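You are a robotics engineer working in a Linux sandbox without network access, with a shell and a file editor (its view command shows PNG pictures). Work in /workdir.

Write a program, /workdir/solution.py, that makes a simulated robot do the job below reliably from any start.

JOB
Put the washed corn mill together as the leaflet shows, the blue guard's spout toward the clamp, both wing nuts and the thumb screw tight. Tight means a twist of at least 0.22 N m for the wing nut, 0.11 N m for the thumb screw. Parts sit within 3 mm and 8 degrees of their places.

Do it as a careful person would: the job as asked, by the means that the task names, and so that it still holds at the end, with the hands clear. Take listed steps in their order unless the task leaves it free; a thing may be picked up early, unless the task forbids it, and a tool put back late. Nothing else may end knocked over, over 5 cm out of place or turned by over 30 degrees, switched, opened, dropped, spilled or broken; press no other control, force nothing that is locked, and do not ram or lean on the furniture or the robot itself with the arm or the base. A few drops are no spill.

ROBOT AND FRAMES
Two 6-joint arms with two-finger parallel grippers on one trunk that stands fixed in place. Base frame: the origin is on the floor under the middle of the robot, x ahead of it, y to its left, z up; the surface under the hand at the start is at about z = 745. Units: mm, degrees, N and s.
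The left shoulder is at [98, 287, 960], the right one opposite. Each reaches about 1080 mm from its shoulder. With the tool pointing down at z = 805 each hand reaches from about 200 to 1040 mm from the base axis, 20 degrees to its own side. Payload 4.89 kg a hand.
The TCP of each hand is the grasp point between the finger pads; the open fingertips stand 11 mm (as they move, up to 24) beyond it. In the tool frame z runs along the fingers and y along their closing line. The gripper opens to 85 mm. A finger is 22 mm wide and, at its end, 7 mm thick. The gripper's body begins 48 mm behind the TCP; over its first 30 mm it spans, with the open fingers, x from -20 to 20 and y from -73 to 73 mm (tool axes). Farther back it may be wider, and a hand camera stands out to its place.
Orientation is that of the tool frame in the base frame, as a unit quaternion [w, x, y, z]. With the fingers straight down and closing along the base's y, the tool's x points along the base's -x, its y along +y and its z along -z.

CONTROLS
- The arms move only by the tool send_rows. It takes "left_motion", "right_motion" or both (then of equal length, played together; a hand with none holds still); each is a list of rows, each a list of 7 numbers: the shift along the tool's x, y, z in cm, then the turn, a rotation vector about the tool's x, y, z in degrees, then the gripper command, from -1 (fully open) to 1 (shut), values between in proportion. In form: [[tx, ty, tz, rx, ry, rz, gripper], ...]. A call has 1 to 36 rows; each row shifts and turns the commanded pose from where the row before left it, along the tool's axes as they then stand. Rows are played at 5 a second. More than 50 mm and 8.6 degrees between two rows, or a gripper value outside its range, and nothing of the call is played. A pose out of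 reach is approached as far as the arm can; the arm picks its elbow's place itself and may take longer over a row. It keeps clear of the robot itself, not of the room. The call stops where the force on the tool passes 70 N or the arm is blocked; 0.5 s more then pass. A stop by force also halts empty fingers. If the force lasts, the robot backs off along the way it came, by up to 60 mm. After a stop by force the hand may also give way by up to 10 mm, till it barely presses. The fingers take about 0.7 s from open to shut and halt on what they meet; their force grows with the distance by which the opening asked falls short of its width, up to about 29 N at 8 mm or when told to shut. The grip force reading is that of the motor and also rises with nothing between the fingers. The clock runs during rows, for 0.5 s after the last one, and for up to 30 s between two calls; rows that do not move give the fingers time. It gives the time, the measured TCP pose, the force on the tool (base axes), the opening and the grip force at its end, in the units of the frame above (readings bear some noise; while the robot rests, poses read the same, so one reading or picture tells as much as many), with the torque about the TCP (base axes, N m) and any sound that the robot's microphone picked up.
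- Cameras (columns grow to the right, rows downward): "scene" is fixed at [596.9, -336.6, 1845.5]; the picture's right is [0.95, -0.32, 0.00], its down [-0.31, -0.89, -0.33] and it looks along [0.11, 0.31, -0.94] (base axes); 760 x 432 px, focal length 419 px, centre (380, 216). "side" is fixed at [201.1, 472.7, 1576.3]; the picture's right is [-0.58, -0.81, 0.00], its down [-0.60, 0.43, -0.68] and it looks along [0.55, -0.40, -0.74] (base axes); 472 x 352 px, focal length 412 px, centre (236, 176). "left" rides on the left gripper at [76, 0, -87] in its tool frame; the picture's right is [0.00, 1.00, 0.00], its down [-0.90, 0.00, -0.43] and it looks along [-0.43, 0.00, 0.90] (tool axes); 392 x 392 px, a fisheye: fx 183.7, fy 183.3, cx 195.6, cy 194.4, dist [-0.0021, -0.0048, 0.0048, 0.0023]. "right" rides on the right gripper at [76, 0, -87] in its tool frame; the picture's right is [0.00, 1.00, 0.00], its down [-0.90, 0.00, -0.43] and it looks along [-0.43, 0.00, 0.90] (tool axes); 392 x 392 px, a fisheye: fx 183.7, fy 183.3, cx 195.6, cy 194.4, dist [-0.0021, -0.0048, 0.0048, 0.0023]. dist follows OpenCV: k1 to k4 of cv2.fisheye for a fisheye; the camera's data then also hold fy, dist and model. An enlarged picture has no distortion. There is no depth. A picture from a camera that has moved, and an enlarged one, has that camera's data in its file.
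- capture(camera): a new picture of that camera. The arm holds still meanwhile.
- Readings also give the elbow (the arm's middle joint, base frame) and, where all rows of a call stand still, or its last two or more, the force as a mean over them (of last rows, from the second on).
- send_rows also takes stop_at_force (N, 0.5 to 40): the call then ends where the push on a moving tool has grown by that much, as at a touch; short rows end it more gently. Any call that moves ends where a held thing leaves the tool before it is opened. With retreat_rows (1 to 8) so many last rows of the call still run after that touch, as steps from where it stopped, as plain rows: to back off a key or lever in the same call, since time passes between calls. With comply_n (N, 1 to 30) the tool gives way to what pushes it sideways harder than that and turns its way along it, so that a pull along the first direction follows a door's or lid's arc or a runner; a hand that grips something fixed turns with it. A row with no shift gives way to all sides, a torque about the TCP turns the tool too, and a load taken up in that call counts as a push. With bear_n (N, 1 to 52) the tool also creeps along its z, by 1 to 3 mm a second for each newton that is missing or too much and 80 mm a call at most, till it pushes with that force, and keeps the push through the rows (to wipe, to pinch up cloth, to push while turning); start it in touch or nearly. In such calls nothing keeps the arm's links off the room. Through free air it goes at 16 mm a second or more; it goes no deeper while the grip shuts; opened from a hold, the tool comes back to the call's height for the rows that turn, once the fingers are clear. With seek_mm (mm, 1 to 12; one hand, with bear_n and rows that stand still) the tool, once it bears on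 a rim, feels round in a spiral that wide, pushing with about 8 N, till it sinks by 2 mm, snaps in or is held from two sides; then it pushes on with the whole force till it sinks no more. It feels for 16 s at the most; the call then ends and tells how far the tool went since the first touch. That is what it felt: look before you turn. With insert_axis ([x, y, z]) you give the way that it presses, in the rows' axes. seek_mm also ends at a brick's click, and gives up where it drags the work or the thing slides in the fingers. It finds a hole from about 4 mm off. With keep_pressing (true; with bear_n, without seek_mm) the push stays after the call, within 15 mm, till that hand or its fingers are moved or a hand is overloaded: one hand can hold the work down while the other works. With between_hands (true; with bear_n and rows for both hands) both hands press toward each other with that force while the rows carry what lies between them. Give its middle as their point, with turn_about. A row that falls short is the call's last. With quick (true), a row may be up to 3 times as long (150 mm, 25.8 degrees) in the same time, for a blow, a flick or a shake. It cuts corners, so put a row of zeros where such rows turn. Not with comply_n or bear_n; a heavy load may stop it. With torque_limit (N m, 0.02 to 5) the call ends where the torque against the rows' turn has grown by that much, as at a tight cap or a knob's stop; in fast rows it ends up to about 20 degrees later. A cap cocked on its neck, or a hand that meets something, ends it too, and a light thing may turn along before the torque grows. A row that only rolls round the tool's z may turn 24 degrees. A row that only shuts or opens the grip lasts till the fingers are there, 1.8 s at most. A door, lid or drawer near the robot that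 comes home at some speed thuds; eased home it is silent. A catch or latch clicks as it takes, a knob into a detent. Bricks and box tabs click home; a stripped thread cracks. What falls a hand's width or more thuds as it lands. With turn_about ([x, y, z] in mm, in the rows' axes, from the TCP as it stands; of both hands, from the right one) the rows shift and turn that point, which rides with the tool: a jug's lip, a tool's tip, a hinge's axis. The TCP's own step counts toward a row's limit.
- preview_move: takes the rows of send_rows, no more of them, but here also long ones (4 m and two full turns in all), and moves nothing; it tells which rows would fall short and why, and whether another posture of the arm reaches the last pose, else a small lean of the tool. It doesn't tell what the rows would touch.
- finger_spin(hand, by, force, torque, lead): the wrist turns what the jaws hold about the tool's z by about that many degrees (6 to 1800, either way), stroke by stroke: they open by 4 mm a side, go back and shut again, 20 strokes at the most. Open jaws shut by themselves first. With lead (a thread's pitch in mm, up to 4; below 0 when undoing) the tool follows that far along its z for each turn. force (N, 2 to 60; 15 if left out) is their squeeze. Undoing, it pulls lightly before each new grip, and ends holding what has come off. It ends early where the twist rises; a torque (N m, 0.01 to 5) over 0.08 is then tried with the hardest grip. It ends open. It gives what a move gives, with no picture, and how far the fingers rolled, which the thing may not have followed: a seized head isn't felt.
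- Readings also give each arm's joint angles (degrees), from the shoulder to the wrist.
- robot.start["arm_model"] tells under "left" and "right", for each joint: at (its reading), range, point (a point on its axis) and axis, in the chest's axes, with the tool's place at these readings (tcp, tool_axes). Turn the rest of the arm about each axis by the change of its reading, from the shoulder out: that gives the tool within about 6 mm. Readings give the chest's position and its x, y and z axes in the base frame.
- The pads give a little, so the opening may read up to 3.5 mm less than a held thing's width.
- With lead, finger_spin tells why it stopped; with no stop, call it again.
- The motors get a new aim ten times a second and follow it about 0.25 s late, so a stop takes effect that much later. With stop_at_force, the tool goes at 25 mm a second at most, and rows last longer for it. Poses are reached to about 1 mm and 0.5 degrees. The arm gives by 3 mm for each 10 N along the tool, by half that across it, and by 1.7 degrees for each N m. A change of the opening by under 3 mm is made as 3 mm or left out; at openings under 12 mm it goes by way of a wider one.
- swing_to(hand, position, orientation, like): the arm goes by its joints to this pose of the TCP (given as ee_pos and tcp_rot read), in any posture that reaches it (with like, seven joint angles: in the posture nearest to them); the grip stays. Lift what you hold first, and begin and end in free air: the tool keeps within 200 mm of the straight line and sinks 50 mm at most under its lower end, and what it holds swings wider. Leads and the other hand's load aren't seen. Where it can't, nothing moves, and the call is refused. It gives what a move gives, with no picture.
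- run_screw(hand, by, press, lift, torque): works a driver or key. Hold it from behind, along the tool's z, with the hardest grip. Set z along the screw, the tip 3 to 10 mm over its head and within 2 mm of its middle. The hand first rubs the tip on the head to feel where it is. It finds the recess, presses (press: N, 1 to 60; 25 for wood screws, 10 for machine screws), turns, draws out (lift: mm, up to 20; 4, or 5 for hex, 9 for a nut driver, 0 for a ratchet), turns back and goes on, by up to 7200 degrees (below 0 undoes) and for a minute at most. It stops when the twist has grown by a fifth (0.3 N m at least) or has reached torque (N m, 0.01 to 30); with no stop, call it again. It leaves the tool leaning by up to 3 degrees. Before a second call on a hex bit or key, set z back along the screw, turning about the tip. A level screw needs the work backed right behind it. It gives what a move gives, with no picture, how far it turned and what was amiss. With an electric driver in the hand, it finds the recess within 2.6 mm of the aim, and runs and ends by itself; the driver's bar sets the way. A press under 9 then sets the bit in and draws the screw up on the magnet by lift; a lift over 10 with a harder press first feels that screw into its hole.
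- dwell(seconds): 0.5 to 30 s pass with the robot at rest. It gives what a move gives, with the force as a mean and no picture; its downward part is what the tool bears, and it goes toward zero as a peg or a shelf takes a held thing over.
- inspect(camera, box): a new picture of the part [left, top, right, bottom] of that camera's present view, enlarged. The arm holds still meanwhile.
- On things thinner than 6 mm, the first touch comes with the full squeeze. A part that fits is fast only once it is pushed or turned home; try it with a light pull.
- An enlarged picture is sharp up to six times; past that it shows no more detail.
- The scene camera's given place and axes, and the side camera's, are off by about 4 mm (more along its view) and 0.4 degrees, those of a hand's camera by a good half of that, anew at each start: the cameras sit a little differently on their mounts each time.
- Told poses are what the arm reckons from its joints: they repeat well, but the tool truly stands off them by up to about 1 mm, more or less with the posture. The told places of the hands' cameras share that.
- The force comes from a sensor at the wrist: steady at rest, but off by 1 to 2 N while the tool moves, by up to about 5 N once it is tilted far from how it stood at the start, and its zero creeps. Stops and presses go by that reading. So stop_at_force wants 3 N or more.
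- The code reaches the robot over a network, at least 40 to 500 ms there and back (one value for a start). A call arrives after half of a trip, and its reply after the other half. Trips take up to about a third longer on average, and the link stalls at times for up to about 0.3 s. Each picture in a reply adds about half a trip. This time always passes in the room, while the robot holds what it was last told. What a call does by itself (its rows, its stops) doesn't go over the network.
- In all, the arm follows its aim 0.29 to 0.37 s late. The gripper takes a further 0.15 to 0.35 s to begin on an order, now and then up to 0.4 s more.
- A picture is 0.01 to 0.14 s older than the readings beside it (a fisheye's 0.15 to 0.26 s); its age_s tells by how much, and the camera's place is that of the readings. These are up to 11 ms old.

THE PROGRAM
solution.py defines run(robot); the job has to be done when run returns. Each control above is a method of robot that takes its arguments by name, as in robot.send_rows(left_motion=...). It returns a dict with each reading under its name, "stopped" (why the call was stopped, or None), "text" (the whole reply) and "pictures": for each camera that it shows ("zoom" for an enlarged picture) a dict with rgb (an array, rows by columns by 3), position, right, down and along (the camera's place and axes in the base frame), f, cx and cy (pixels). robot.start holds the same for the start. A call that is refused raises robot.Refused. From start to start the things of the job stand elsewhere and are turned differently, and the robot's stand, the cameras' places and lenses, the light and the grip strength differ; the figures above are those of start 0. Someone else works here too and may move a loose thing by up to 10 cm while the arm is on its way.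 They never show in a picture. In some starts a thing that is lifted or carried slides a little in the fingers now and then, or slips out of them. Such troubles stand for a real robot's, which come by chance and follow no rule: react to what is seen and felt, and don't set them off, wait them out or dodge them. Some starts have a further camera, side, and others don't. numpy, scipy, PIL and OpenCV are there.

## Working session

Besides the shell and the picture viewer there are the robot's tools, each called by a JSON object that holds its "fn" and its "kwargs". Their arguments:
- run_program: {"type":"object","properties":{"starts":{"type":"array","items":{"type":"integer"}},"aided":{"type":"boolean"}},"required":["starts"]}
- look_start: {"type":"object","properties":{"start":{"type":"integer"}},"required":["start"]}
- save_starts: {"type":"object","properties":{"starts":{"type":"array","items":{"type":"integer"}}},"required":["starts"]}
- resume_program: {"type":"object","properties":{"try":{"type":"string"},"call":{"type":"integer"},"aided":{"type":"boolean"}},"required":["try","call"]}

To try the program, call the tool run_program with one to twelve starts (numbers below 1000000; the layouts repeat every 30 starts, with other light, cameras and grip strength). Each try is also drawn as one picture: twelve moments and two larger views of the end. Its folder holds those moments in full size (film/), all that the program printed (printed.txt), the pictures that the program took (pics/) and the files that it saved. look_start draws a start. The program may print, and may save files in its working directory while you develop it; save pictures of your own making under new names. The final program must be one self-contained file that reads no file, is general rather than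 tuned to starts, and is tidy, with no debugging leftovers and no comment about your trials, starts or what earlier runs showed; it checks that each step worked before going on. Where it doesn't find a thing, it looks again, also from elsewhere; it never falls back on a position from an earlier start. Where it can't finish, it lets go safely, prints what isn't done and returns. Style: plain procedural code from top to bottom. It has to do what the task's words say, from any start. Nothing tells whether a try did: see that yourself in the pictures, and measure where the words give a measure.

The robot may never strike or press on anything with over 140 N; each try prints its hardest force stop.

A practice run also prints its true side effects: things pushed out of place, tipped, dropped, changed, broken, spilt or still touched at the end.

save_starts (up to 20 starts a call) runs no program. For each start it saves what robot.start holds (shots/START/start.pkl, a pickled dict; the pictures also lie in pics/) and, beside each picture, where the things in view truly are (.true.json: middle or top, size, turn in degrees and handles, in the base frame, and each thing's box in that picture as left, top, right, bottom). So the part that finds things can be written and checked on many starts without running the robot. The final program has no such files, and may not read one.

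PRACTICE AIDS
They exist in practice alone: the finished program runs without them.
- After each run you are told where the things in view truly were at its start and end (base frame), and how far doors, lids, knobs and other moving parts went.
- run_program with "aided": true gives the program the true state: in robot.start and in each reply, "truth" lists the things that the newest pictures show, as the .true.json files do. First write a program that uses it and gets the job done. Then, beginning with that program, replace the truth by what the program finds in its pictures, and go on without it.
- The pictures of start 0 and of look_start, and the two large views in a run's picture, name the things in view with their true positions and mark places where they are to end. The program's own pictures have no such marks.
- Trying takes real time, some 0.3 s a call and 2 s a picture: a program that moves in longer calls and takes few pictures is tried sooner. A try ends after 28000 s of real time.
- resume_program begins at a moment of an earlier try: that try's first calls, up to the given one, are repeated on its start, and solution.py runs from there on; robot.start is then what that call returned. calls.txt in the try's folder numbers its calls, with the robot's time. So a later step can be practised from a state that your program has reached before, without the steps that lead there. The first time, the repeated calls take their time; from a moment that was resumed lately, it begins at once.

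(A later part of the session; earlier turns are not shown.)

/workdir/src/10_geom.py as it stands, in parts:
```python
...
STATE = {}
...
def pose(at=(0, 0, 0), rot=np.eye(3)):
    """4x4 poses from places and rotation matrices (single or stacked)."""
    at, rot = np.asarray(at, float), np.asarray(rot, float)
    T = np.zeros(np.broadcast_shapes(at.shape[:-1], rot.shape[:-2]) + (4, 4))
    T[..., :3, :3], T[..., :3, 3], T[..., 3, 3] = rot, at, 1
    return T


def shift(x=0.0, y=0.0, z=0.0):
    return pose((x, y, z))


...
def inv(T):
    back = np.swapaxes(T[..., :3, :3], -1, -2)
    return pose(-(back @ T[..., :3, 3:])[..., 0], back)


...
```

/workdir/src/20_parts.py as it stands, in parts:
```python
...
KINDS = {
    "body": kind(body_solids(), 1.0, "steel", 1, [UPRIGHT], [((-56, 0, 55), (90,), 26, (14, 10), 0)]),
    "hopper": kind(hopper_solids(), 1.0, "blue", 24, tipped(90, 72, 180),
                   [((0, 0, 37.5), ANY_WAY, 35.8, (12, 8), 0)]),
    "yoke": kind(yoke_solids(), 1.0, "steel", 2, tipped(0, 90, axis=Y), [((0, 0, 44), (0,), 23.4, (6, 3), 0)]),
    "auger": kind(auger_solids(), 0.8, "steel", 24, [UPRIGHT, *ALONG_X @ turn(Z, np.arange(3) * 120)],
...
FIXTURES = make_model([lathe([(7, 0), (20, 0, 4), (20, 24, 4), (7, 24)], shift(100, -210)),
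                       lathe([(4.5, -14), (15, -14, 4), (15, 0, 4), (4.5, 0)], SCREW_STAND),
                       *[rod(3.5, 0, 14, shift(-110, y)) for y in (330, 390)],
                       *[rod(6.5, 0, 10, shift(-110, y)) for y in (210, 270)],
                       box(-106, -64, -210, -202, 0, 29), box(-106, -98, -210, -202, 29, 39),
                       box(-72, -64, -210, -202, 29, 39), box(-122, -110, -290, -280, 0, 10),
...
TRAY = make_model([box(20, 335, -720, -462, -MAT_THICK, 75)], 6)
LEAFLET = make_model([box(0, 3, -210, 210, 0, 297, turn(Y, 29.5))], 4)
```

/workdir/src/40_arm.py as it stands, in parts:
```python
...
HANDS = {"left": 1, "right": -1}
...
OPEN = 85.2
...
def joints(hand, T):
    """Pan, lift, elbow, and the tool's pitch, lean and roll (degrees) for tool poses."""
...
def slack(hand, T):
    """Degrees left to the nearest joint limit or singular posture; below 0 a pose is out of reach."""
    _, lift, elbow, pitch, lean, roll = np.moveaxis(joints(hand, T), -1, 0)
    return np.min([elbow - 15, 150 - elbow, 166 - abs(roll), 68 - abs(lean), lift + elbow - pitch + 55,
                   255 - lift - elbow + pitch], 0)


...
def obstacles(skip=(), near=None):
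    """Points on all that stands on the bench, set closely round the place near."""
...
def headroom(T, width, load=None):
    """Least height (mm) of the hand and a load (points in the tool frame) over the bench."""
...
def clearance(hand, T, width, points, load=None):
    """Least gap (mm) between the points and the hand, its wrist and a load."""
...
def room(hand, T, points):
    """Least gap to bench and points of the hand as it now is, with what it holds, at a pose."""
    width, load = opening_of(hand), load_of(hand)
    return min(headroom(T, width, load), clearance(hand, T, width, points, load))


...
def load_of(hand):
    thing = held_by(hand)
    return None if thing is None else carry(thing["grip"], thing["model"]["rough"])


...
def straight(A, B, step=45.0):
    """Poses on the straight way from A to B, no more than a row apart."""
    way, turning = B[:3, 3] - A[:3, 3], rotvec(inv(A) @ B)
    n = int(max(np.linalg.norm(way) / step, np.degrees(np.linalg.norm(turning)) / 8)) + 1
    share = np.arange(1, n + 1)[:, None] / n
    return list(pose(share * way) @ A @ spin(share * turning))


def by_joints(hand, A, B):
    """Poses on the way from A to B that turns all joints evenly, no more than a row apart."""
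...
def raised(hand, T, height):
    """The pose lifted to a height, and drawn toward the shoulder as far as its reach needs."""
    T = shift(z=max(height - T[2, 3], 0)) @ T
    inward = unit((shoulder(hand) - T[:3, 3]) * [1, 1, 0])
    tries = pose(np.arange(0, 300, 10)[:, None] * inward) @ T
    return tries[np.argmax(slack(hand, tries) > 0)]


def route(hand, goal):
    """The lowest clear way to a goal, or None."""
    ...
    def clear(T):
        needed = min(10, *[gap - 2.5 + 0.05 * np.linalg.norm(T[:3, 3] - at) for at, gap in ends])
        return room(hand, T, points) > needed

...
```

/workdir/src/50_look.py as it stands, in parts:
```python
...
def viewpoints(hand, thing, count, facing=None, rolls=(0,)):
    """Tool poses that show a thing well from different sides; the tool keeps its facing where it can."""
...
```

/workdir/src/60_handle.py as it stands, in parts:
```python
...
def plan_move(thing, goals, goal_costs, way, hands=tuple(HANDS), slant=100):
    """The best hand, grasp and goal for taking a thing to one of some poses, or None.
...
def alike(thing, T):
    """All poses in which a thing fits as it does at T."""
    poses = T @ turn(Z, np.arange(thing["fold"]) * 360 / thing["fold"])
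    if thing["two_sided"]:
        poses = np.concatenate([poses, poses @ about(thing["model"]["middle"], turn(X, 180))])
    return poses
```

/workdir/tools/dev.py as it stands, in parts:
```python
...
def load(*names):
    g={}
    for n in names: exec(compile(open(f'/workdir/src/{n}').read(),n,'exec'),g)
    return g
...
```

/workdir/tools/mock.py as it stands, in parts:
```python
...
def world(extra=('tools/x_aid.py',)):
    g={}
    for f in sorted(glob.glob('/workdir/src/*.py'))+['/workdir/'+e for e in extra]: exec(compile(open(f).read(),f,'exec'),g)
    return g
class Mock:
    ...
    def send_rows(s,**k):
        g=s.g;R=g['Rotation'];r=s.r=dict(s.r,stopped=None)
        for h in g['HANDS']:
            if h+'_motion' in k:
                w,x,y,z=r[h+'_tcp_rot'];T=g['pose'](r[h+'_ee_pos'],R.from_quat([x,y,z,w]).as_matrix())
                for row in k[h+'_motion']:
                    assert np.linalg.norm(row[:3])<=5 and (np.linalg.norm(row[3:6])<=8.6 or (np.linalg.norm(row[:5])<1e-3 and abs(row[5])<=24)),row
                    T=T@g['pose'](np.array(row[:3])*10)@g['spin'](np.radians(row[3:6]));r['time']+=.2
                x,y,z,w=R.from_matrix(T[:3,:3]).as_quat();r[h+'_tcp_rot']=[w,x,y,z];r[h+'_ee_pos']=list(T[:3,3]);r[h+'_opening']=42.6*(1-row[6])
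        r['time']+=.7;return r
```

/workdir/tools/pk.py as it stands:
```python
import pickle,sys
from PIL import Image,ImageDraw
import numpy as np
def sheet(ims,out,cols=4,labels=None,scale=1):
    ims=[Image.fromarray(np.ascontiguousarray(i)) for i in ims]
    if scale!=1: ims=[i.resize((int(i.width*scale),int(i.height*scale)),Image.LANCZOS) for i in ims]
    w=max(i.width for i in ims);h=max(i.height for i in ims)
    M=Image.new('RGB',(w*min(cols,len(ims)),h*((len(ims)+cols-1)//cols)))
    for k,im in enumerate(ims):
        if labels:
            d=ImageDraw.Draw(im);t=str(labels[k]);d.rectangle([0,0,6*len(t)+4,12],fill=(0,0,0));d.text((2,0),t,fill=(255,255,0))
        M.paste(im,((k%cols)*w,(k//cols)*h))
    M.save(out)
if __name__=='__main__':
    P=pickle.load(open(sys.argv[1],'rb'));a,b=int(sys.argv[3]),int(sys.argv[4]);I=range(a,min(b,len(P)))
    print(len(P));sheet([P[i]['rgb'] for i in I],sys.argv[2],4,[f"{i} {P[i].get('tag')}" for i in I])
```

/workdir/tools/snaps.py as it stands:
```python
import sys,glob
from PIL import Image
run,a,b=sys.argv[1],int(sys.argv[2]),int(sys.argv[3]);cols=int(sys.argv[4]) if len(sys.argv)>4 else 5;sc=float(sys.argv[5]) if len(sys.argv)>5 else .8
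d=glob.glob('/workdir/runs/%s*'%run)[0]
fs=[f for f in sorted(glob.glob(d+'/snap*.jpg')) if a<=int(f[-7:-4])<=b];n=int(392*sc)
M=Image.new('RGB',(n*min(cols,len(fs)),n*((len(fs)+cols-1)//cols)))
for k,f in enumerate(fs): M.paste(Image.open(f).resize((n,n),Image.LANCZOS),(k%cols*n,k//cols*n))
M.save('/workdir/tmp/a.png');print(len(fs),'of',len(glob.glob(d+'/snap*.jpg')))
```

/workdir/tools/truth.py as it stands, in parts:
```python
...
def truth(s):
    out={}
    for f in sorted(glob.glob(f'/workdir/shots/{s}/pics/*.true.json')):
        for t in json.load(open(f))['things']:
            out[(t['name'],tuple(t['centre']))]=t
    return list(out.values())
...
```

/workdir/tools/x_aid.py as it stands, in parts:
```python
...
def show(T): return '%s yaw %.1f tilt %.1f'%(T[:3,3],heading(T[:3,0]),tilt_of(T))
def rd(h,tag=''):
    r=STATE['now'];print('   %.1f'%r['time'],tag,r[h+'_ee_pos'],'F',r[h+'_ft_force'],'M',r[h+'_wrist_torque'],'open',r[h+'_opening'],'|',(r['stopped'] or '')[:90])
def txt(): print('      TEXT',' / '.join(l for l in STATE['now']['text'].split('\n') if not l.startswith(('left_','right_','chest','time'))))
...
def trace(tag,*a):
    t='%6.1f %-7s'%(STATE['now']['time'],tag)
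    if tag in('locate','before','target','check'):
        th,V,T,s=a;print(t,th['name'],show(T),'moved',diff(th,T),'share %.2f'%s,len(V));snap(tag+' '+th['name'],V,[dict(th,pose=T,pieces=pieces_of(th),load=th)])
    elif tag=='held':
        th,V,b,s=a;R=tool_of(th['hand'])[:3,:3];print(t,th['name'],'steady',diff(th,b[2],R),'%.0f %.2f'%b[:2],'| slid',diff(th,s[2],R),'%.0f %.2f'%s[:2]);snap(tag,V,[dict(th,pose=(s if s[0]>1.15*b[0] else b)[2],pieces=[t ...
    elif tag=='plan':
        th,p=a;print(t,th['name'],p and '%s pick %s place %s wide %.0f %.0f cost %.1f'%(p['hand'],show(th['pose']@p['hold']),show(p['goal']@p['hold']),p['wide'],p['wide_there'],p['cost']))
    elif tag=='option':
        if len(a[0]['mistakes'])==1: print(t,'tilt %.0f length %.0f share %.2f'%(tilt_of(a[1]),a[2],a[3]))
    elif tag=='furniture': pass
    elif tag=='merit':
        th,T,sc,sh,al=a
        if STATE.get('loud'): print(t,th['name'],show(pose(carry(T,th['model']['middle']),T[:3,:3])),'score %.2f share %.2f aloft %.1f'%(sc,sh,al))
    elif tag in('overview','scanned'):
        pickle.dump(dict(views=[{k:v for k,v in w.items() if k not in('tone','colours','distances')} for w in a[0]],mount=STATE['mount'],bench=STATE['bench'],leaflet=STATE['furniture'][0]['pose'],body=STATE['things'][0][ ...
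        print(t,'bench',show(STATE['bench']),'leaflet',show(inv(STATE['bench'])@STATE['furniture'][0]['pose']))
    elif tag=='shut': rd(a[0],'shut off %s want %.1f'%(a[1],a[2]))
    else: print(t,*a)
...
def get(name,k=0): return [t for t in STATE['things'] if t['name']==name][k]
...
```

```bash
cd /workdir && cat runs/020_start9/printed.txt | cut -c1-200 | head -60
```

```text
  35.1 overview bench [912.95 -27.9  754.  ] yaw 1.0 tilt 0.0 leaflet [212.91  -8.68  -9.  ] yaw 4.5 tilt 0.0
 172.8 mount   left [-0.95 -0.71 -2.71] [-0.15 -0.02  0.31] [883.09 -22.78 753.22] [0.71 0.72 0.62 0.67] 0.6051651634484264
 196.7 mount   right [-1.81  0.54 -0.53] [ 0.   -0.   -0.21] [883.49 -21.77 753.91] [0.76 0.72 0.7  0.74] 0.5783570544413121
 196.7 scanned bench [918.57 -28.53 753.91] yaw 0.9 tilt 0.0 leaflet [202.71  -8.57  -6.53] yaw 4.1 tilt 0.0
body 1/0 | hoppe 1/91 | yoke 1/0 | auger 1/91 | guard 2/0 | hub b 1/0 | ring  2/0 | thumb 99/103 | wing  2/0 | wing  2/0 | cup 2/0 | thrus 1/0 | sleev 2/0 | sleev 2/0 | sprin 3/0 | washe 1/0 | washe 1
 196.7 plan    body right pick [827.59 -21.01 818.72] yaw 179.3 tilt 179.9 place [847.21 -37.7  818.65] yaw -29.1 tilt 180.0 wide 48 48 cost 6.2
 232.3 before  body [883.58 -22.08 753.91] yaw -0.7 tilt 0.1 moved [ 0.08 -0.31  0.  ] [0. 0. 0.] share 0.48 1
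   238.6 shut off [ 0.09 -0.1  -0.08] want 26.0 [827.6, -20.9, 818.9] F [0.1, 0.2, 0.3] M [0.0, -0.02, 0.0] open 27.2 | 
 261.1 locate  body [801.41 -12.84 754.38] yaw 150.9 tilt 0.0 moved [ 2.49 -1.51 -3.03] [ 0.1 -0.3  0. ] share 0.57 2
CHECKPOINT auger call 120 t 263.9
===== auger 263.9
 278.5 locate  auger [ 889.03 -140.1   768.8 ] yaw 107.4 tilt 90.0 moved [-1.1  -0.26  0.35] [27.4  9.4  0.3] share 0.56 2
 278.5 plan    auger left pick [ 776.05 -172.78  778.61] yaw 39.1 tilt 119.1 place [792.54  -7.91 881.96] yaw 150.9 tilt 150.0 wide 33 33 cost 6.0
 288.7 before  auger [ 888.88 -140.5   768.8 ] yaw 107.4 tilt 90.0 moved [-0.15 -0.39  0.  ] [0. 0. 0.] share 0.55 1
   293.9 shut off [0.23 0.45 0.84] want 11.4 [776.9, -172.7, 778.7] F [-1.0, 1.8, -4.0] M [-0.06, -0.66, -0.23] open 12.0 | 
 295.0 held    auger steady [-0.35 -0.37  0.  ] [-0.39 -0.01 -1.9 ] 431 0.58 | slid [-0.81 -0.36  1.48] [ 0.66  0.13 -0.02] 457 0.60
 302.0 target  body [799.73 -12.89 754.38] yaw 150.3 tilt 0.0 moved [-1.68 -0.05  0.  ] [ 0.   0.  -0.6] share 0.62 1
 302.0 held    auger steady [-0.06  0.    0.  ] [ 0.51 -0.    1.32] 411 0.55 | slid [-0.64 -0.01  1.61] [0.27 0.59 0.9 ] 430 0.58
   314.8 rel [0.75 0.14 7.94] yaw 0.0 tilt 0.4 [790.9, -7.1, 881.9] F [-0.9, 1.1, -4.3] M [-0.21, -0.23, -0.05] open 12.0 | 
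 322.3 check   auger [800.42 -14.17 756.05] yaw 151.0 tilt 0.0 moved [ 0.69 -1.28 -1.33] [0.  0.  0.7] share 0.67 2
  RESULT rel [-1.23  0.77 -1.33] yaw 0.7 tilt 0.0 in body [0.22 1.65 1.67] yaw 0.1 tilt 0.0
CHECKPOINT ring call 146 t 324.1
===== ring burr 324.1
 332.7 option  tilt 0 length 1451 share 0.67
 332.7 option  tilt 180 length 836 share 0.65
 332.7 locate  ring burr [902.01 383.77 753.54] yaw 10.8 tilt 0.0 moved [-0.39  0.4   0.81] [ 0.   0.  -0.1] share 0.67 2
 332.7 plan    ring burr left pick [902.01 383.77 776.26] yaw -139.2 tilt 180.0 place [801.41 -12.84 862.11] yaw -179.1 tilt 180.0 wide 69 69 cost 1.4
 336.9 before  ring burr [902.07 384.11 753.54] yaw 10.8 tilt 0.0 moved [0.06 0.35 0.  ] [0. 0. 0.] share 0.69 1
   343.0 shut off [ 0.39 -0.28  0.56] want 47.0 [901.9, 383.3, 775.8] F [-0.5, -0.2, 0.4] M [0.03, -0.08, 0.01] open 47.2 | 
 344.1 held    ring burr steady [-0.19 -0.3  -0.  ] [ 0.14 -0.01 -0.1 ] 590 0.66 | slid [-0.06 -0.3  -0.17] [ 0.26 -0.3  -0.1 ] 595 0.66
 349.3 target  body [800.22 -13.32 754.38] yaw 150.4 tilt 0.0 moved [-1.19 -0.48  0.  ] [ 0.   0.  -0.5] share 0.65 1
 349.3 held    ring burr steady [-0.02  0.38 -0.  ] [-0.1 -0.  -0.1] 597 0.67 | slid [ 0.05  0.38 -0.07] [-0.09 -0.3  -0.1 ] 601 0.67
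   358.8 rel [-0.24  0.37 -0.04] yaw -0.1 tilt 0.2 [799.5, -13.0, 861.5] F [-0.2, 0.0, -0.2] M [0.01, -0.03, 0.01] open 47.2 | 
 366.6 check   ring burr [800.43 -13.24 838.48] yaw -29.8 tilt 0.0 moved [ 0.21  0.08 -0.9 ] [ 0.   0.  -0.2] share 0.69 2
  RESULT rel [ 0.14  0.17 -0.9 ] yaw -0.2 tilt 0.0 in body [ 0.66  0.83 84.1 ] yaw 179.3 tilt 0.0
CHECKPOINT hub call 171 t 368.5
===== hub burr 368.5
 376.0 locate  hub burr [885.66 270.69 753.59] yaw -35.7 tilt 17.2 moved [ 4.89  0.56 -0.06] [ -5.5  16.6 -36.7] share 0.05 2
 387.2 locate  hub burr [909.7  316.24 752.38] yaw 90.4 tilt 0.0 moved [-0.    0.75 -0.12] [0. 0. 0.] share 0.74 2
 387.2 plan    hub burr left pick [909.7  316.24 787.12] yaw -179.6 tilt 180.0 place [800.42 -14.17 881.79] yaw 151.0 tilt 180.0 wide 48 48 cost 1.1
 392.0 before  hub burr [909.71 315.2  752.38] yaw 90.4 tilt 0.0 moved [ 0.01 -1.03  0.  ] [0. 0. 0.] share 0.75 1
   397.4 shut off [-0.39 -0.34 -0.38] want 26.0 [910.1, 315.9, 787.5] F [-0.1, 0.0, 0.8] M [-0.03, 0.0, 0.01] open 26.0 | 
 398.5 held    hub burr steady [-0.37 -0.05 -0.  ] [0.7 0.  0.3] 327 0.73 | slid [ 0.02 -0.04 -1.  ] [ 0.4 -0.4  0.1] 365 0.81
 403.0 target  auger [800.64 -13.38 756.05] yaw 155.3 tilt 0.0 moved [ 0.22  0.79 -0.  ] [0.  0.  4.3] share 0.30 1
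 403.0 held    hub burr steady [-0.18  0.05 -0.  ] [-0.36 -0.03 -0.6 ] 301 0.69 | slid [ 0.23  0.07 -1.09] [-0.38 -0.47 -0.4 ] 333 0.75
   411.1 rel [ 0.38  0.1  -0.67] yaw -0.1 tilt 0.2 [800.6, -13.1, 881.5] F [-0.1, -0.4, -1.1] M [-0.05, 0.02, 0.0] open 26.0 | 
 418.2 check   hub burr [800.15 -13.31 847.61] yaw 64.2 tilt 0.0 moved [-0.49  0.07  0.56] [ 0.  0. -1.] share 0.75 2
  RESULT rel [-0.14  0.47  0.56] yaw -1.0 tilt 0.0 in body [ 0.88  1.03 93.22] yaw -86.7 tilt 0.0
CHECKPOINT guard call 204 t 420.1
===== guard 420.1
 428.4 option  tilt 0 length 985 share 0.70
 428.4 option  tilt 180 length 939 share 0.64
 428.4 locate  guard [885.02 175.5  753.54] yaw -179.1 tilt 0.0 moved [0.07 0.18 0.16] [0.  0.  0.1] share 0.70 2
 428.4 plan    guard left pick [885.02 175.5  775.91] yaw -179.1 tilt 180.0 place [801.41 -12.84 861.75] yaw 150.9 tilt 180.0 wide 83 74 cost 1.1
 433.5 before  guard [885.1  175.31 753.54] yaw -179.1 tilt 0.0 moved [ 0.08 -0.19  0.  ] [0. 0. 0.] share 0.83 1
   439.6 shut off [ 0.33 -0.59  0.31] want 60.7 [884.7, 174.8, 775.8] F [0.1, 0.4, 0.7] M [-0.02, 0.02, 0.0] open 62.5 | 
 440.7 held    guard steady [-0.52 -0.15 -0.  ] [0.2 0.  0.2] 434 0.78 | slid [-0.41 -0.15 -0.17] [0.2 0.  0.2] 431 0.78
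 444.6 target  body [800.14 -13.44 754.38] yaw 150.5 tilt 0.0 moved [-1.28 -0.6   0.  ] [ 0.   0.  -0.4] share 0.59 1
 444.6 held    guard steady [0.17 0.05 0.  ] [0.  0.  0.1] 436 0.79 | slid [ 0.35  0.05 -0.25] [0.01 0.22 0.1 ] 438 0.79
   453.9 rel [-0.05 -0.48 -0.25] yaw 0.2 tilt 0.2 [799.9, -12.7, 861.2] F [0.7, 0.1, 0.2] M [-0.02, 0.1, 0.0] open 62.5 | 
```

```bash
cd /workdir && ./py tools/snaps.py 020_start9 1 40 7 0.5
```

```text
38 of 38
```

View /workdir/tmp/a.png

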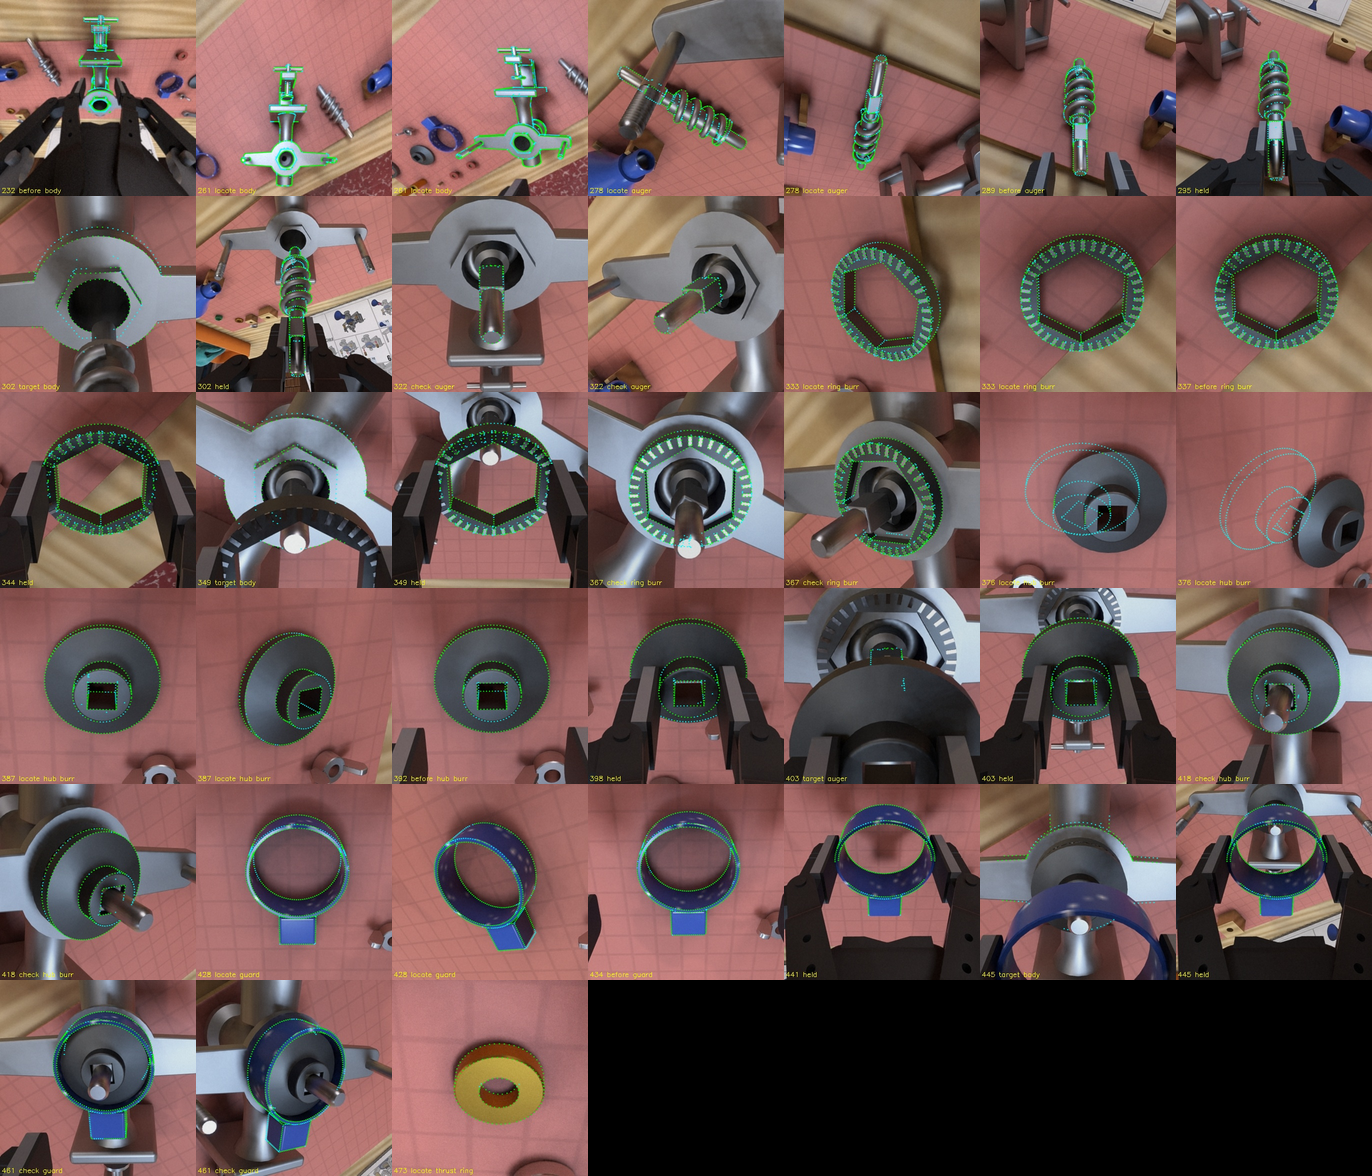

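```bash
cd /workdir && ./py tools/snaps.py 020_start12 4 15 4 0.9; ls runs/020_start9/pics | tail -14
```

```text
11 of 14
278_zoom.json
278_zoom.png
280_zoom.json
280_zoom.png
282_zoom.json
282_zoom.png
284_zoom.json
284_zoom.png
286_zoom.json
286_zoom.png
288_zoom.json
288_zoom.png
290_zoom.json
290_zoom.png
```

View /workdir/tmp/a.png

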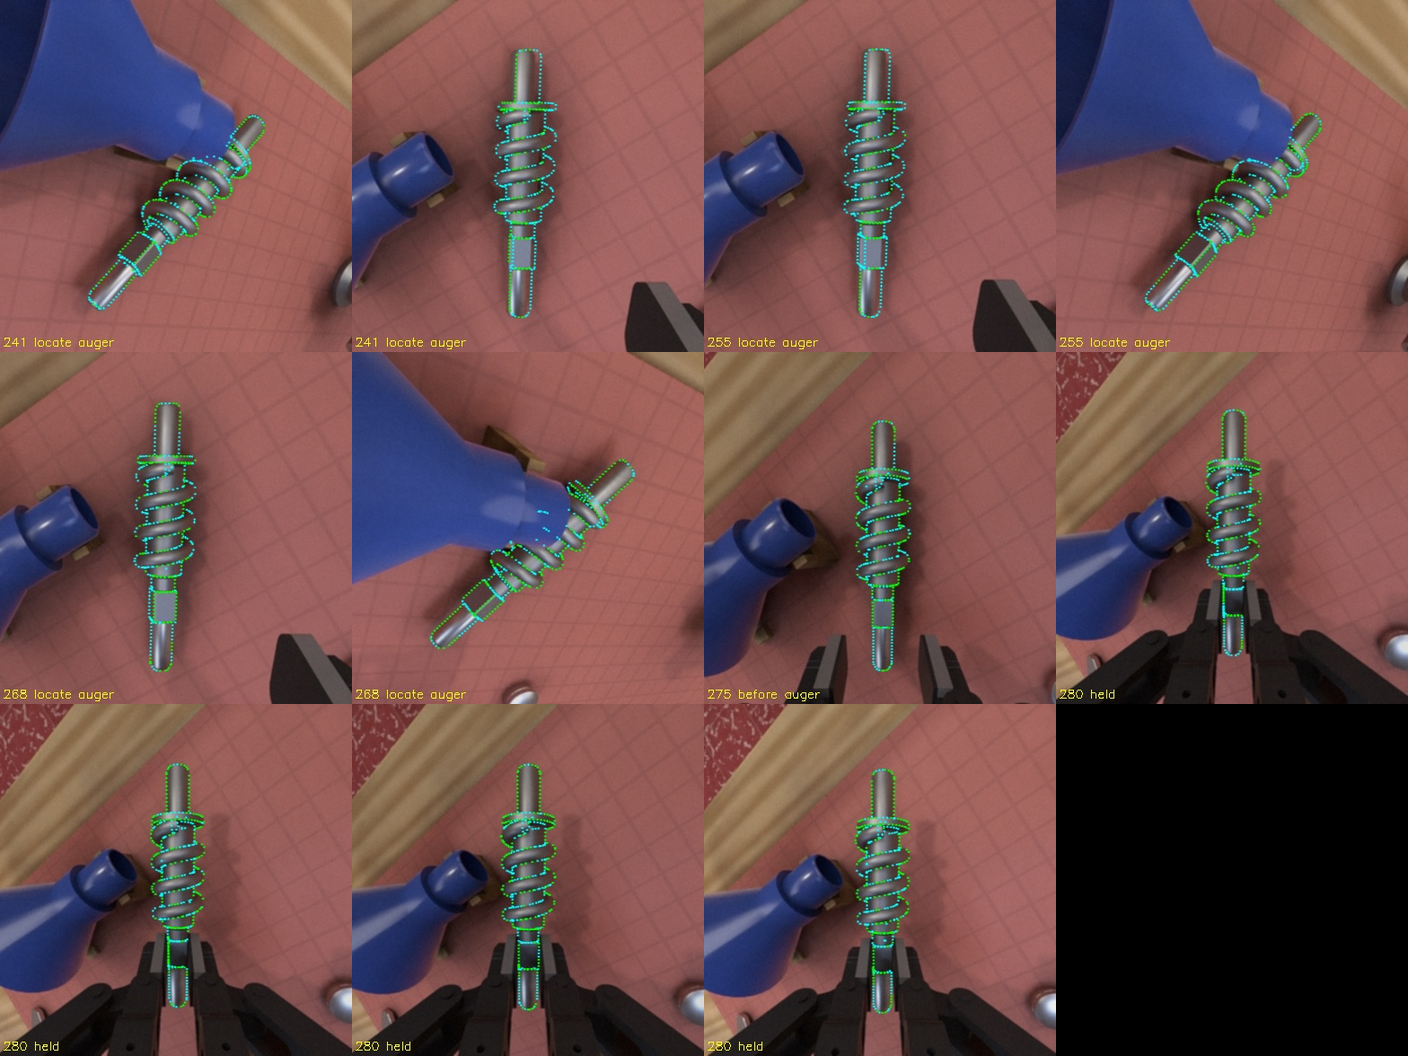

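```bash
cd /workdir && cat tools/mock.py tools/dev.py; cat > tools/off.py <<'E'
# offline: load src + harness with a checkpoint
import glob,pickle,sys
exec('\n\n'.join(open(f).read() for f in sorted(glob.glob('/workdir/src/*.py'))+['/workdir/tools/x_aid.py']))
def put_tool(h,T,opening=None):
    q=Rotation.from_matrix(T[:3,:3]).as_quat();STATE['now'][h+'_ee_pos']=T[:3,3].tolist();STATE['now'][h+'_tcp_rot']=[q[3],*q[:3]];STATE['aim'][h]=T
    if opening is not None: STATE['now'][h+'_opening']=opening
def load_cp(f):
    S=pickle.load(open(f,'rb'));STATE.clear();STATE.update(S,now={'time':0})
    STATE['things']=[dict(KINDS[t['name']],**t) for t in S['things']]
    STATE['furniture']=[dict(model=m,pose=p,hand=None) for m,p in zip((LEAFLET,FIXTURES,TRAY),S['furn'])]
    for h in HANDS: put_tool(h,STATE['aim'][h],(1-STATE['grip'][h])/2*OPEN)
E
cat > tmp/d1.py <<'E'
exec(open('/workdir/tools/off.py').read())
load_cp('runs/020_start12/cp_auger.pkl')
a=get('auger');b=get('body');seat=shift(z=3);lead=88;drop=7
goal=b['pose']@seat;way=goal[:3,2]
p=plan_move(a,alike(a,pose(drop*way)@goal),0,(lead-drop+12)*way)
print(p['hand'],show(a['pose']@p['hold']),show(p['goal']@p['hold']),p['cost'])
h=p['hand'];put_tool(h,shift(z=30)@a['pose']@p['hold'],12);a.update(hand=h,grip=inv(p['hold']),width=12)
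G=shift(z=lead-drop+12)@p['goal']@p['hold']
print(joints(h,STATE['aim'][h]),joints(h,G),slack(h,G),room(h,G,obstacles()))
start=STATE['aim'][h];points=obstacles()
for height in min(start[2, 3], G[2, 3]) + np.array([0, 100, 200, 330, 420]):
    up, over = raised(h, start, height), raised(h, G, height)
    w = [start, *straight(start, up), *by_joints(h, up, over), *straight(over, G)]
    print(height,slack(h,np.array(w)).round(0),np.array([room(h,T,points) for T in w]).round(0))
print(route(h,G) is None)
load_cp('runs/020_start9/cp_thrust.pkl')
t=get('thrust ring');a=get('auger');goal=a['pose']@shift(z=110)
p=plan_move(t,alike(t,goal),0,37*Z);print(p['hand'],show(t['pose']@p['hold']),p['cost'])
for T in viewpoints(p['hand'],t,2,t['pose']@p['hold']): print(show(T),slack(p['hand'],T),route(p['hand'],T) is None)
print(show(STATE['bench']))
E
./py tmp/d1.py
```

```text
from dev import *
import glob,os
def world(extra=('tools/x_aid.py',)):
    g={}
    for f in sorted(glob.glob('/workdir/src/*.py'))+['/workdir/'+e for e in extra]: exec(compile(open(f).read(),f,'exec'),g)
    return g
class Mock:
    Refused=Exception
    def __init__(s,g,start):
        from truth import truth
        s.g=g;s.start=pickle.load(open(f'/workdir/shots/{start}/start.pkl','rb'));s.start['truth']=truth(start);s.r=dict(s.start)
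    def send_rows(s,**k):
        g=s.g;R=g['Rotation'];r=s.r=dict(s.r,stopped=None)
        for h in g['HANDS']:
            if h+'_motion' in k:
                w,x,y,z=r[h+'_tcp_rot'];T=g['pose'](r[h+'_ee_pos'],R.from_quat([x,y,z,w]).as_matrix())
                for row in k[h+'_motion']:
                    assert np.linalg.norm(row[:3])<=5 and (np.linalg.norm(row[3:6])<=8.6 or (np.linalg.norm(row[:5])<1e-3 and abs(row[5])<=24)),row
                    T=T@g['pose'](np.array(row[:3])*10)@g['spin'](np.radians(row[3:6]));r['time']+=.2
                x,y,z,w=R.from_matrix(T[:3,:3]).as_quat();r[h+'_tcp_rot']=[w,x,y,z];r[h+'_ee_pos']=list(T[:3,3]);r[h+'_opening']=42.6*(1-row[6])
        r['time']+=.7;return r
import sys,pickle,json,glob,time
sys.path.insert(0,'/workdir/tools')
from pk import sheet
def load(*names):
    g={}
    for n in names: exec(compile(open(f'/workdir/src/{n}').read(),n,'exec'),g)
    return g
import numpy as np, cv2
from PIL import Image
def pic_file(f):
    p=json.load(open(f.replace('.png','.json')));p['rgb']=np.array(Image.open(f).convert('RGB'));return p
def draw(g,model,T,view,im=None,scale=2,reach=.3):
    if im is None: im=cv2.resize(view['rgb'],None,fx=scale,fy=scale,interpolation=cv2.INTER_CUBIC)
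    k=g['seen_edges'](model,T,view)
    if len(k):
        P,_,_,m=g['edge_offsets'](model,T,view,k,reach)
        for p,mm in zip((g['project'](view,P)+.5)*scale-.5,m):
            cv2.circle(im,(int(round(p[0]*16)),int(round(p[1]*16))),int(10*scale),(0,255,0) if mm>.4 else (0,255,255),-1,cv2.LINE_AA,4)
    return im
right [ 796.38 -278.45  782.54] yaw 144.7 tilt 160.8 [768.04 -28.47 867.77] yaw -179.8 tilt 105.0 5.455305135609879
[  0.58  55.75  52.88  19.16   0.04 -34.33] [ 26.89  49.99  91.24 -73.31 -25.71  -7.41] 40.46538359238632 13.12057919561002
812.5432802933998 [38. 38. 41. 43. 46. 49. 52. 54. 55. 53. 51. 50. 48. 46. 44. 40. 40.] [ 13.  13.  15.   2.  -7. -12. -14. -14. -10. -10. -11.  -8. -13. -14.  -4.  13.  13.]
912.5432802933998 [38. 36. 34. 30. 34. 37. 40. 44. 47. 50. 53. 53. 51. 50. 48. 46. 44. 40. 40.] [ 13.  11.  20.  20.  20.  20.  20.  20.  20.  20.   9.  -3.  -7.  -7. -13. -11.  -1.  13.  13.]
1012.5432802933998 [38. 36. 32. 28. 23. 16. 20. 24. 29. 33. 37. 42. 46. 50. 51. 50. 48. 46. 44. 42. 42. 40.] [13. 15. 20. 20. 20. 20. 20. 20. 20. 20. 20. 20. 20. 20. 20. 20. 20. 20. 20. 20. 20. 13.]
1142.5432802933997 [38. 37. 36. 34. 31. 27. 22. 15.  4.  9. 14. 19. 24. 29. 34. 38. 43. 48. 50. 48. 46. 44. 42. 42. 42. 42. 42. 40.] [13. 14. 20. 20. 20. 20. 20. 20. 20. 20. 20. 20. 20. 20. 20. 20. 20. 20. 20. 20. 20. 20. 20. 20. 20. 20. 20. 13.]
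1232.5432802933997 [38. 39. 40. 39. 38. 36. 33. 29. 24. 17.  6. 10. 14. 19. 23. 27. 32. 36. 40. 45. 49. 48. 46. 44. 42. 42. 42. 42. 42. 42. 42. 40.] [13. 13. 20. 20. 20. 20. 20. 20. 20. 20. 20. 20. 20. 20. 20. 20. 20. 20. 20. 20. 20. 20. 20. 20. 20. 20. 20. 20. 20. 20. 20. 13.]
TrueTraceback (most recent call last):
  File "/workdir/tmp/d1.py", line 18, in <module>
    p=plan_move(t,alike(t,goal),0,37*Z);print(p['hand'],show(t['pose']@p['hold']),p['cost'])
                                              ~^^^^^^^^
TypeError: 'NoneType' object is not subscriptable
```

```bash
cd /workdir && cat tmp/f2.py tools/scans.py tools/truth.py; ls runs/*/scanned.pkl; ./py - <<'E'
import sys;sys.path.insert(0,'tools')
from truth import truth
import numpy as np
R={}
for s in range(20):
    for t in truth(s):
        c=np.array(t['centre']);d=min(np.hypot(c[0]-60,c[1]-y) for y in(420,-420))
        R.setdefault(t['name'],[]).append(round(d))
for k,v in R.items(): print(k,sorted(v)[-8:])
E
```

```text
from scans import *
g=world(); globals().update(g)
verbose=[a for a in sys.argv[1:] if not a.isdigit()];log=[];tr=g['trace']
def trace2(tag,*a):
    if tag=='merit': log.append((a[2]+a[3],carry(a[1],a[0]['model']['middle'])))
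    tr(tag,*a)
g['trace']=trace2
for s in [int(a) for a in sys.argv[1:] if a.isdigit()] or HAVE:
    d=scan_of(g,s);V=d['views'];t0=time.time();m=[]
    for t in STATE['things']:
        STATE['loud']=t['name'] in verbose;log.clear();find(t,V)
        tru=[u['centre'] for u in d['truth'] if NAMES.get(u['name'])==t['name']] or [middle_of(t)]
        ok=[min(np.linalg.norm(p-c) for c in tru)<t['model']['radius'] for _,p in log]
        m.append('%s %.0f:%.0f'%(t['name'][:3],*[100*max([v for (v,_),o in zip(log,ok) if o==w]+[0]) for w in (True,False)]))
    print(s,'%.0fs'%(time.time()-t0),end=' ');against_truth();print('     ',' '.join(m),flush=True)
    pickle.dump([(t['name'],t['pose']) for t in STATE['things']],open(f'tmp/found{s}.pkl','wb'))
from mock import *
def scan_of(g,s):
    S=g['STATE'];f=sorted(glob.glob(f'/workdir/runs/*_start{s}/scanned.pkl'))
    if f: d=pickle.load(open(f[-1],'rb'))
    else:
        d=pickle.load(open(sorted(glob.glob(f'/workdir/runs/*_start{s}/scan.pkl'))[-1],'rb'));B,L=pickle.load(open('/workdir/tmp/furn.pkl','rb'))[s];d.update(bench=B,leaflet=L)
    r=Mock(g,s);d['truth']=d['truth'] or r.start['truth'];r.start['truth']=d['truth'];g['begin'](g['Counted'](r));S['mount'].update(d['mount']);g['furnish'](d['bench'],d['leaflet'],0)
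    for v in d['views']: v['tone']=cv2.GaussianBlur(np.log(v['rgb'].astype(np.float32)+25),(0,0),0.8);v['distances']=g['edge_distances'](v['tone'])
    S['mat colour']={h:g['mat_colour']([v for v in d['views'] if v['camera']==h]) for h in g['HANDS']}
    d['views']=[g['prepare'](v) for v in d['views']];g['blot_out'](S['furniture'][0],d['views'])
    return d
HAVE=sorted({int(f.split('start')[1].split('/')[0]) for f in glob.glob('/workdir/runs/*/scan*.pkl')})
def crop(g,t,T,v,half=100,scale=2,reach=.6):
    im=draw(g,t['model'],T,v,scale=scale,reach=reach);c=(g['project'](v,g['carry'](T,t['model']['middle']))*scale).astype(int);c=np.clip(c,half,int(392*scale)-half);return im[c[1]-half:c[1]+half,c[0]-half:c[0]+half]
import pickle,json,glob,sys
import numpy as np
def truth(s):
    out={}
    for f in sorted(glob.glob(f'/workdir/shots/{s}/pics/*.true.json')):
        for t in json.load(open(f))['things']:
            out[(t['name'],tuple(t['centre']))]=t
    return list(out.values())
if __name__=='__main__':
    T={s:truth(s) for s in range(20)}
    names=sorted({t['name'] for s in T for t in T[s]})
    for n in names:
        print(n)
        for s in T:
            for t in T[s]:
                if t['name']==n: print('  ',s,[int(c) for c in t['centre']],[int(c) for c in t['size']],int(t['yaw']),t['tilt'],[int(c) for c in t['foot_top_z']], {k:v for k,v in t.items() if k not in('name','centre','size','yaw','tilt','foot_top_z','box')} or '')
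runs/017_start11/scanned.pkl
runs/017_start13/scanned.pkl
runs/017_start17/scanned.pkl
runs/017_start19/scanned.pkl
runs/017_start3/scanned.pkl
runs/018_start16/scanned.pkl
runs/020_start12/scanned.pkl
runs/020_start9/scanned.pkl
mill body [855, 863, 863, 872, 873, 881, 885, 887]
auger [910, 916, 923, 928, 939, 951, 959, 998]
ring burr [740, 740, 741, 743, 788, 791, 822, 843]
hub burr [755, 760, 788, 791, 803, 810, 824, 837]
meal guard [836, 839, 844, 847, 858, 863, 871, 880]
thrust ring [793, 796, 806, 813, 813, 824, 888, 959]
mill spring [813, 820, 823, 842, 861, 878, 884, 903]
thrust cup [915, 939, 945, 963, 969, 982, 997, 1010]
mill yoke [920, 923, 927, 941, 941, 947, 969, 989]
spacer sleeve [799, 800, 807, 811, 813, 822, 825, 866]
fibre washer [739, 757, 757, 759, 759, 759, 765, 783]
mill hopper [685, 697, 697, 697, 726, 726, 734, 792]
wing nut [910, 943, 944, 958, 969, 1017, 1018, 1040]
```

```bash
cd /workdir && ls tmp/found*.pkl runs/*/scan*.pkl; ls runs/020*/cp_*
```

```text
runs/014_start6/scan.pkl
runs/015_start6/scan.pkl
runs/016_start0/scan.pkl
runs/016_start1/scan.pkl
runs/016_start10/scan.pkl
runs/016_start2/scan.pkl
runs/016_start3/scan.pkl
runs/016_start4/scan.pkl
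runs/016_start5/scan.pkl
runs/016_start7/scan.pkl
runs/016_start8/scan.pkl
runs/016_start9/scan.pkl
runs/017_start11/scanned.pkl
runs/017_start13/scanned.pkl
runs/017_start17/scanned.pkl
runs/017_start19/scanned.pkl
runs/017_start3/scanned.pkl
runs/018_start16/scanned.pkl
runs/020_start12/scanned.pkl
runs/020_start9/scanned.pkl
tmp/found0.pkl
tmp/found1.pkl
tmp/found11.pkl
tmp/found13.pkl
tmp/found17.pkl
tmp/found19.pkl
tmp/found2.pkl
tmp/found3.pkl
tmp/found6.pkl
tmp/found7.pkl
tmp/found8.pkl
tmp/found9.pkl
runs/020_start12/cp_auger.pkl
runs/020_start9/cp_auger.pkl
runs/020_start9/cp_guard.pkl
runs/020_start9/cp_hub.pkl
runs/020_start9/cp_ring.pkl
runs/020_start9/cp_thrust.pkl
```

```bash
cd /workdir && (nohup ./py tmp/f2.py 4 5 10 12 16 1 6 9 > tmp/f2.log 2>&1 &) ; cat > tmp/d1.py <<'E'
exec(open('/workdir/tools/off.py').read())
load_cp('runs/020_start12/cp_auger.pkl')
a=get('auger');b=get('body');seat=shift(z=3);lead=88;drop=7
goal=b['pose']@seat;way=goal[:3,2]
p=plan_move(a,alike(a,pose(drop*way)@goal),0,(lead-drop+12)*way)
h=p['hand'];put_tool(h,shift(z=30)@a['pose']@p['hold'],12);a.update(hand=h,grip=inv(p['hold']),width=12)
G=shift(z=lead-drop+12)@p['goal']@p['hold']
points=obstacles()
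for z in range(0,80,8): T=shift(z=z)@G;print(z,clearance(h,T,12,points),clearance(h,T,12,points,load_of(h)))
print(load_of(h).min(0),load_of(h).max(0))
E
./py tmp/d1.py
```

```text
0 20.0 13.12057919561002
8 20.0 19.581607631539214
16 20.0 20.0
24 20.0 20.0
32 20.0 20.0
40 20.0 20.0
48 20.0 20.0
56 20.0 20.0
64 20.0 20.0
72 20.0 20.0
[-32.31 -14.62   2.21] [97.58 13.96 46.99]
```

```bash
cd /workdir && cat >> tmp/d1.py <<'E'
start=STATE['aim'][h];height=1012
up, over = raised(h, start, height), raised(h, G, height)
w = [start, *straight(start, up), *by_joints(h, up, over), *straight(over, G)]
ch=[T for A, B in zip(w, w[1:]) for T in straight(A, B, 15)]
print(np.array([(headroom(T,12,load_of(h)),clearance(h,T,12,points),clearance(h,T,12,points,load_of(h))) for T in ch[:14]]).T.round(1))
E
./py tmp/d1.py | tail -3
```

```text
[[ 43.8  57.1  70.4  83.7  97.  110.3 123.6 136.9 150.2 163.5 176.8 190.1 203.4 216.7]
 [ 20.   20.   20.   20.   20.   20.   20.   20.   20.   20.   20.   20.   20.   20. ]
 [ 10.4   9.1  14.6  20.   20.   20.   20.   20.   20.   20.   20.   20.   20.   20. ]]
```

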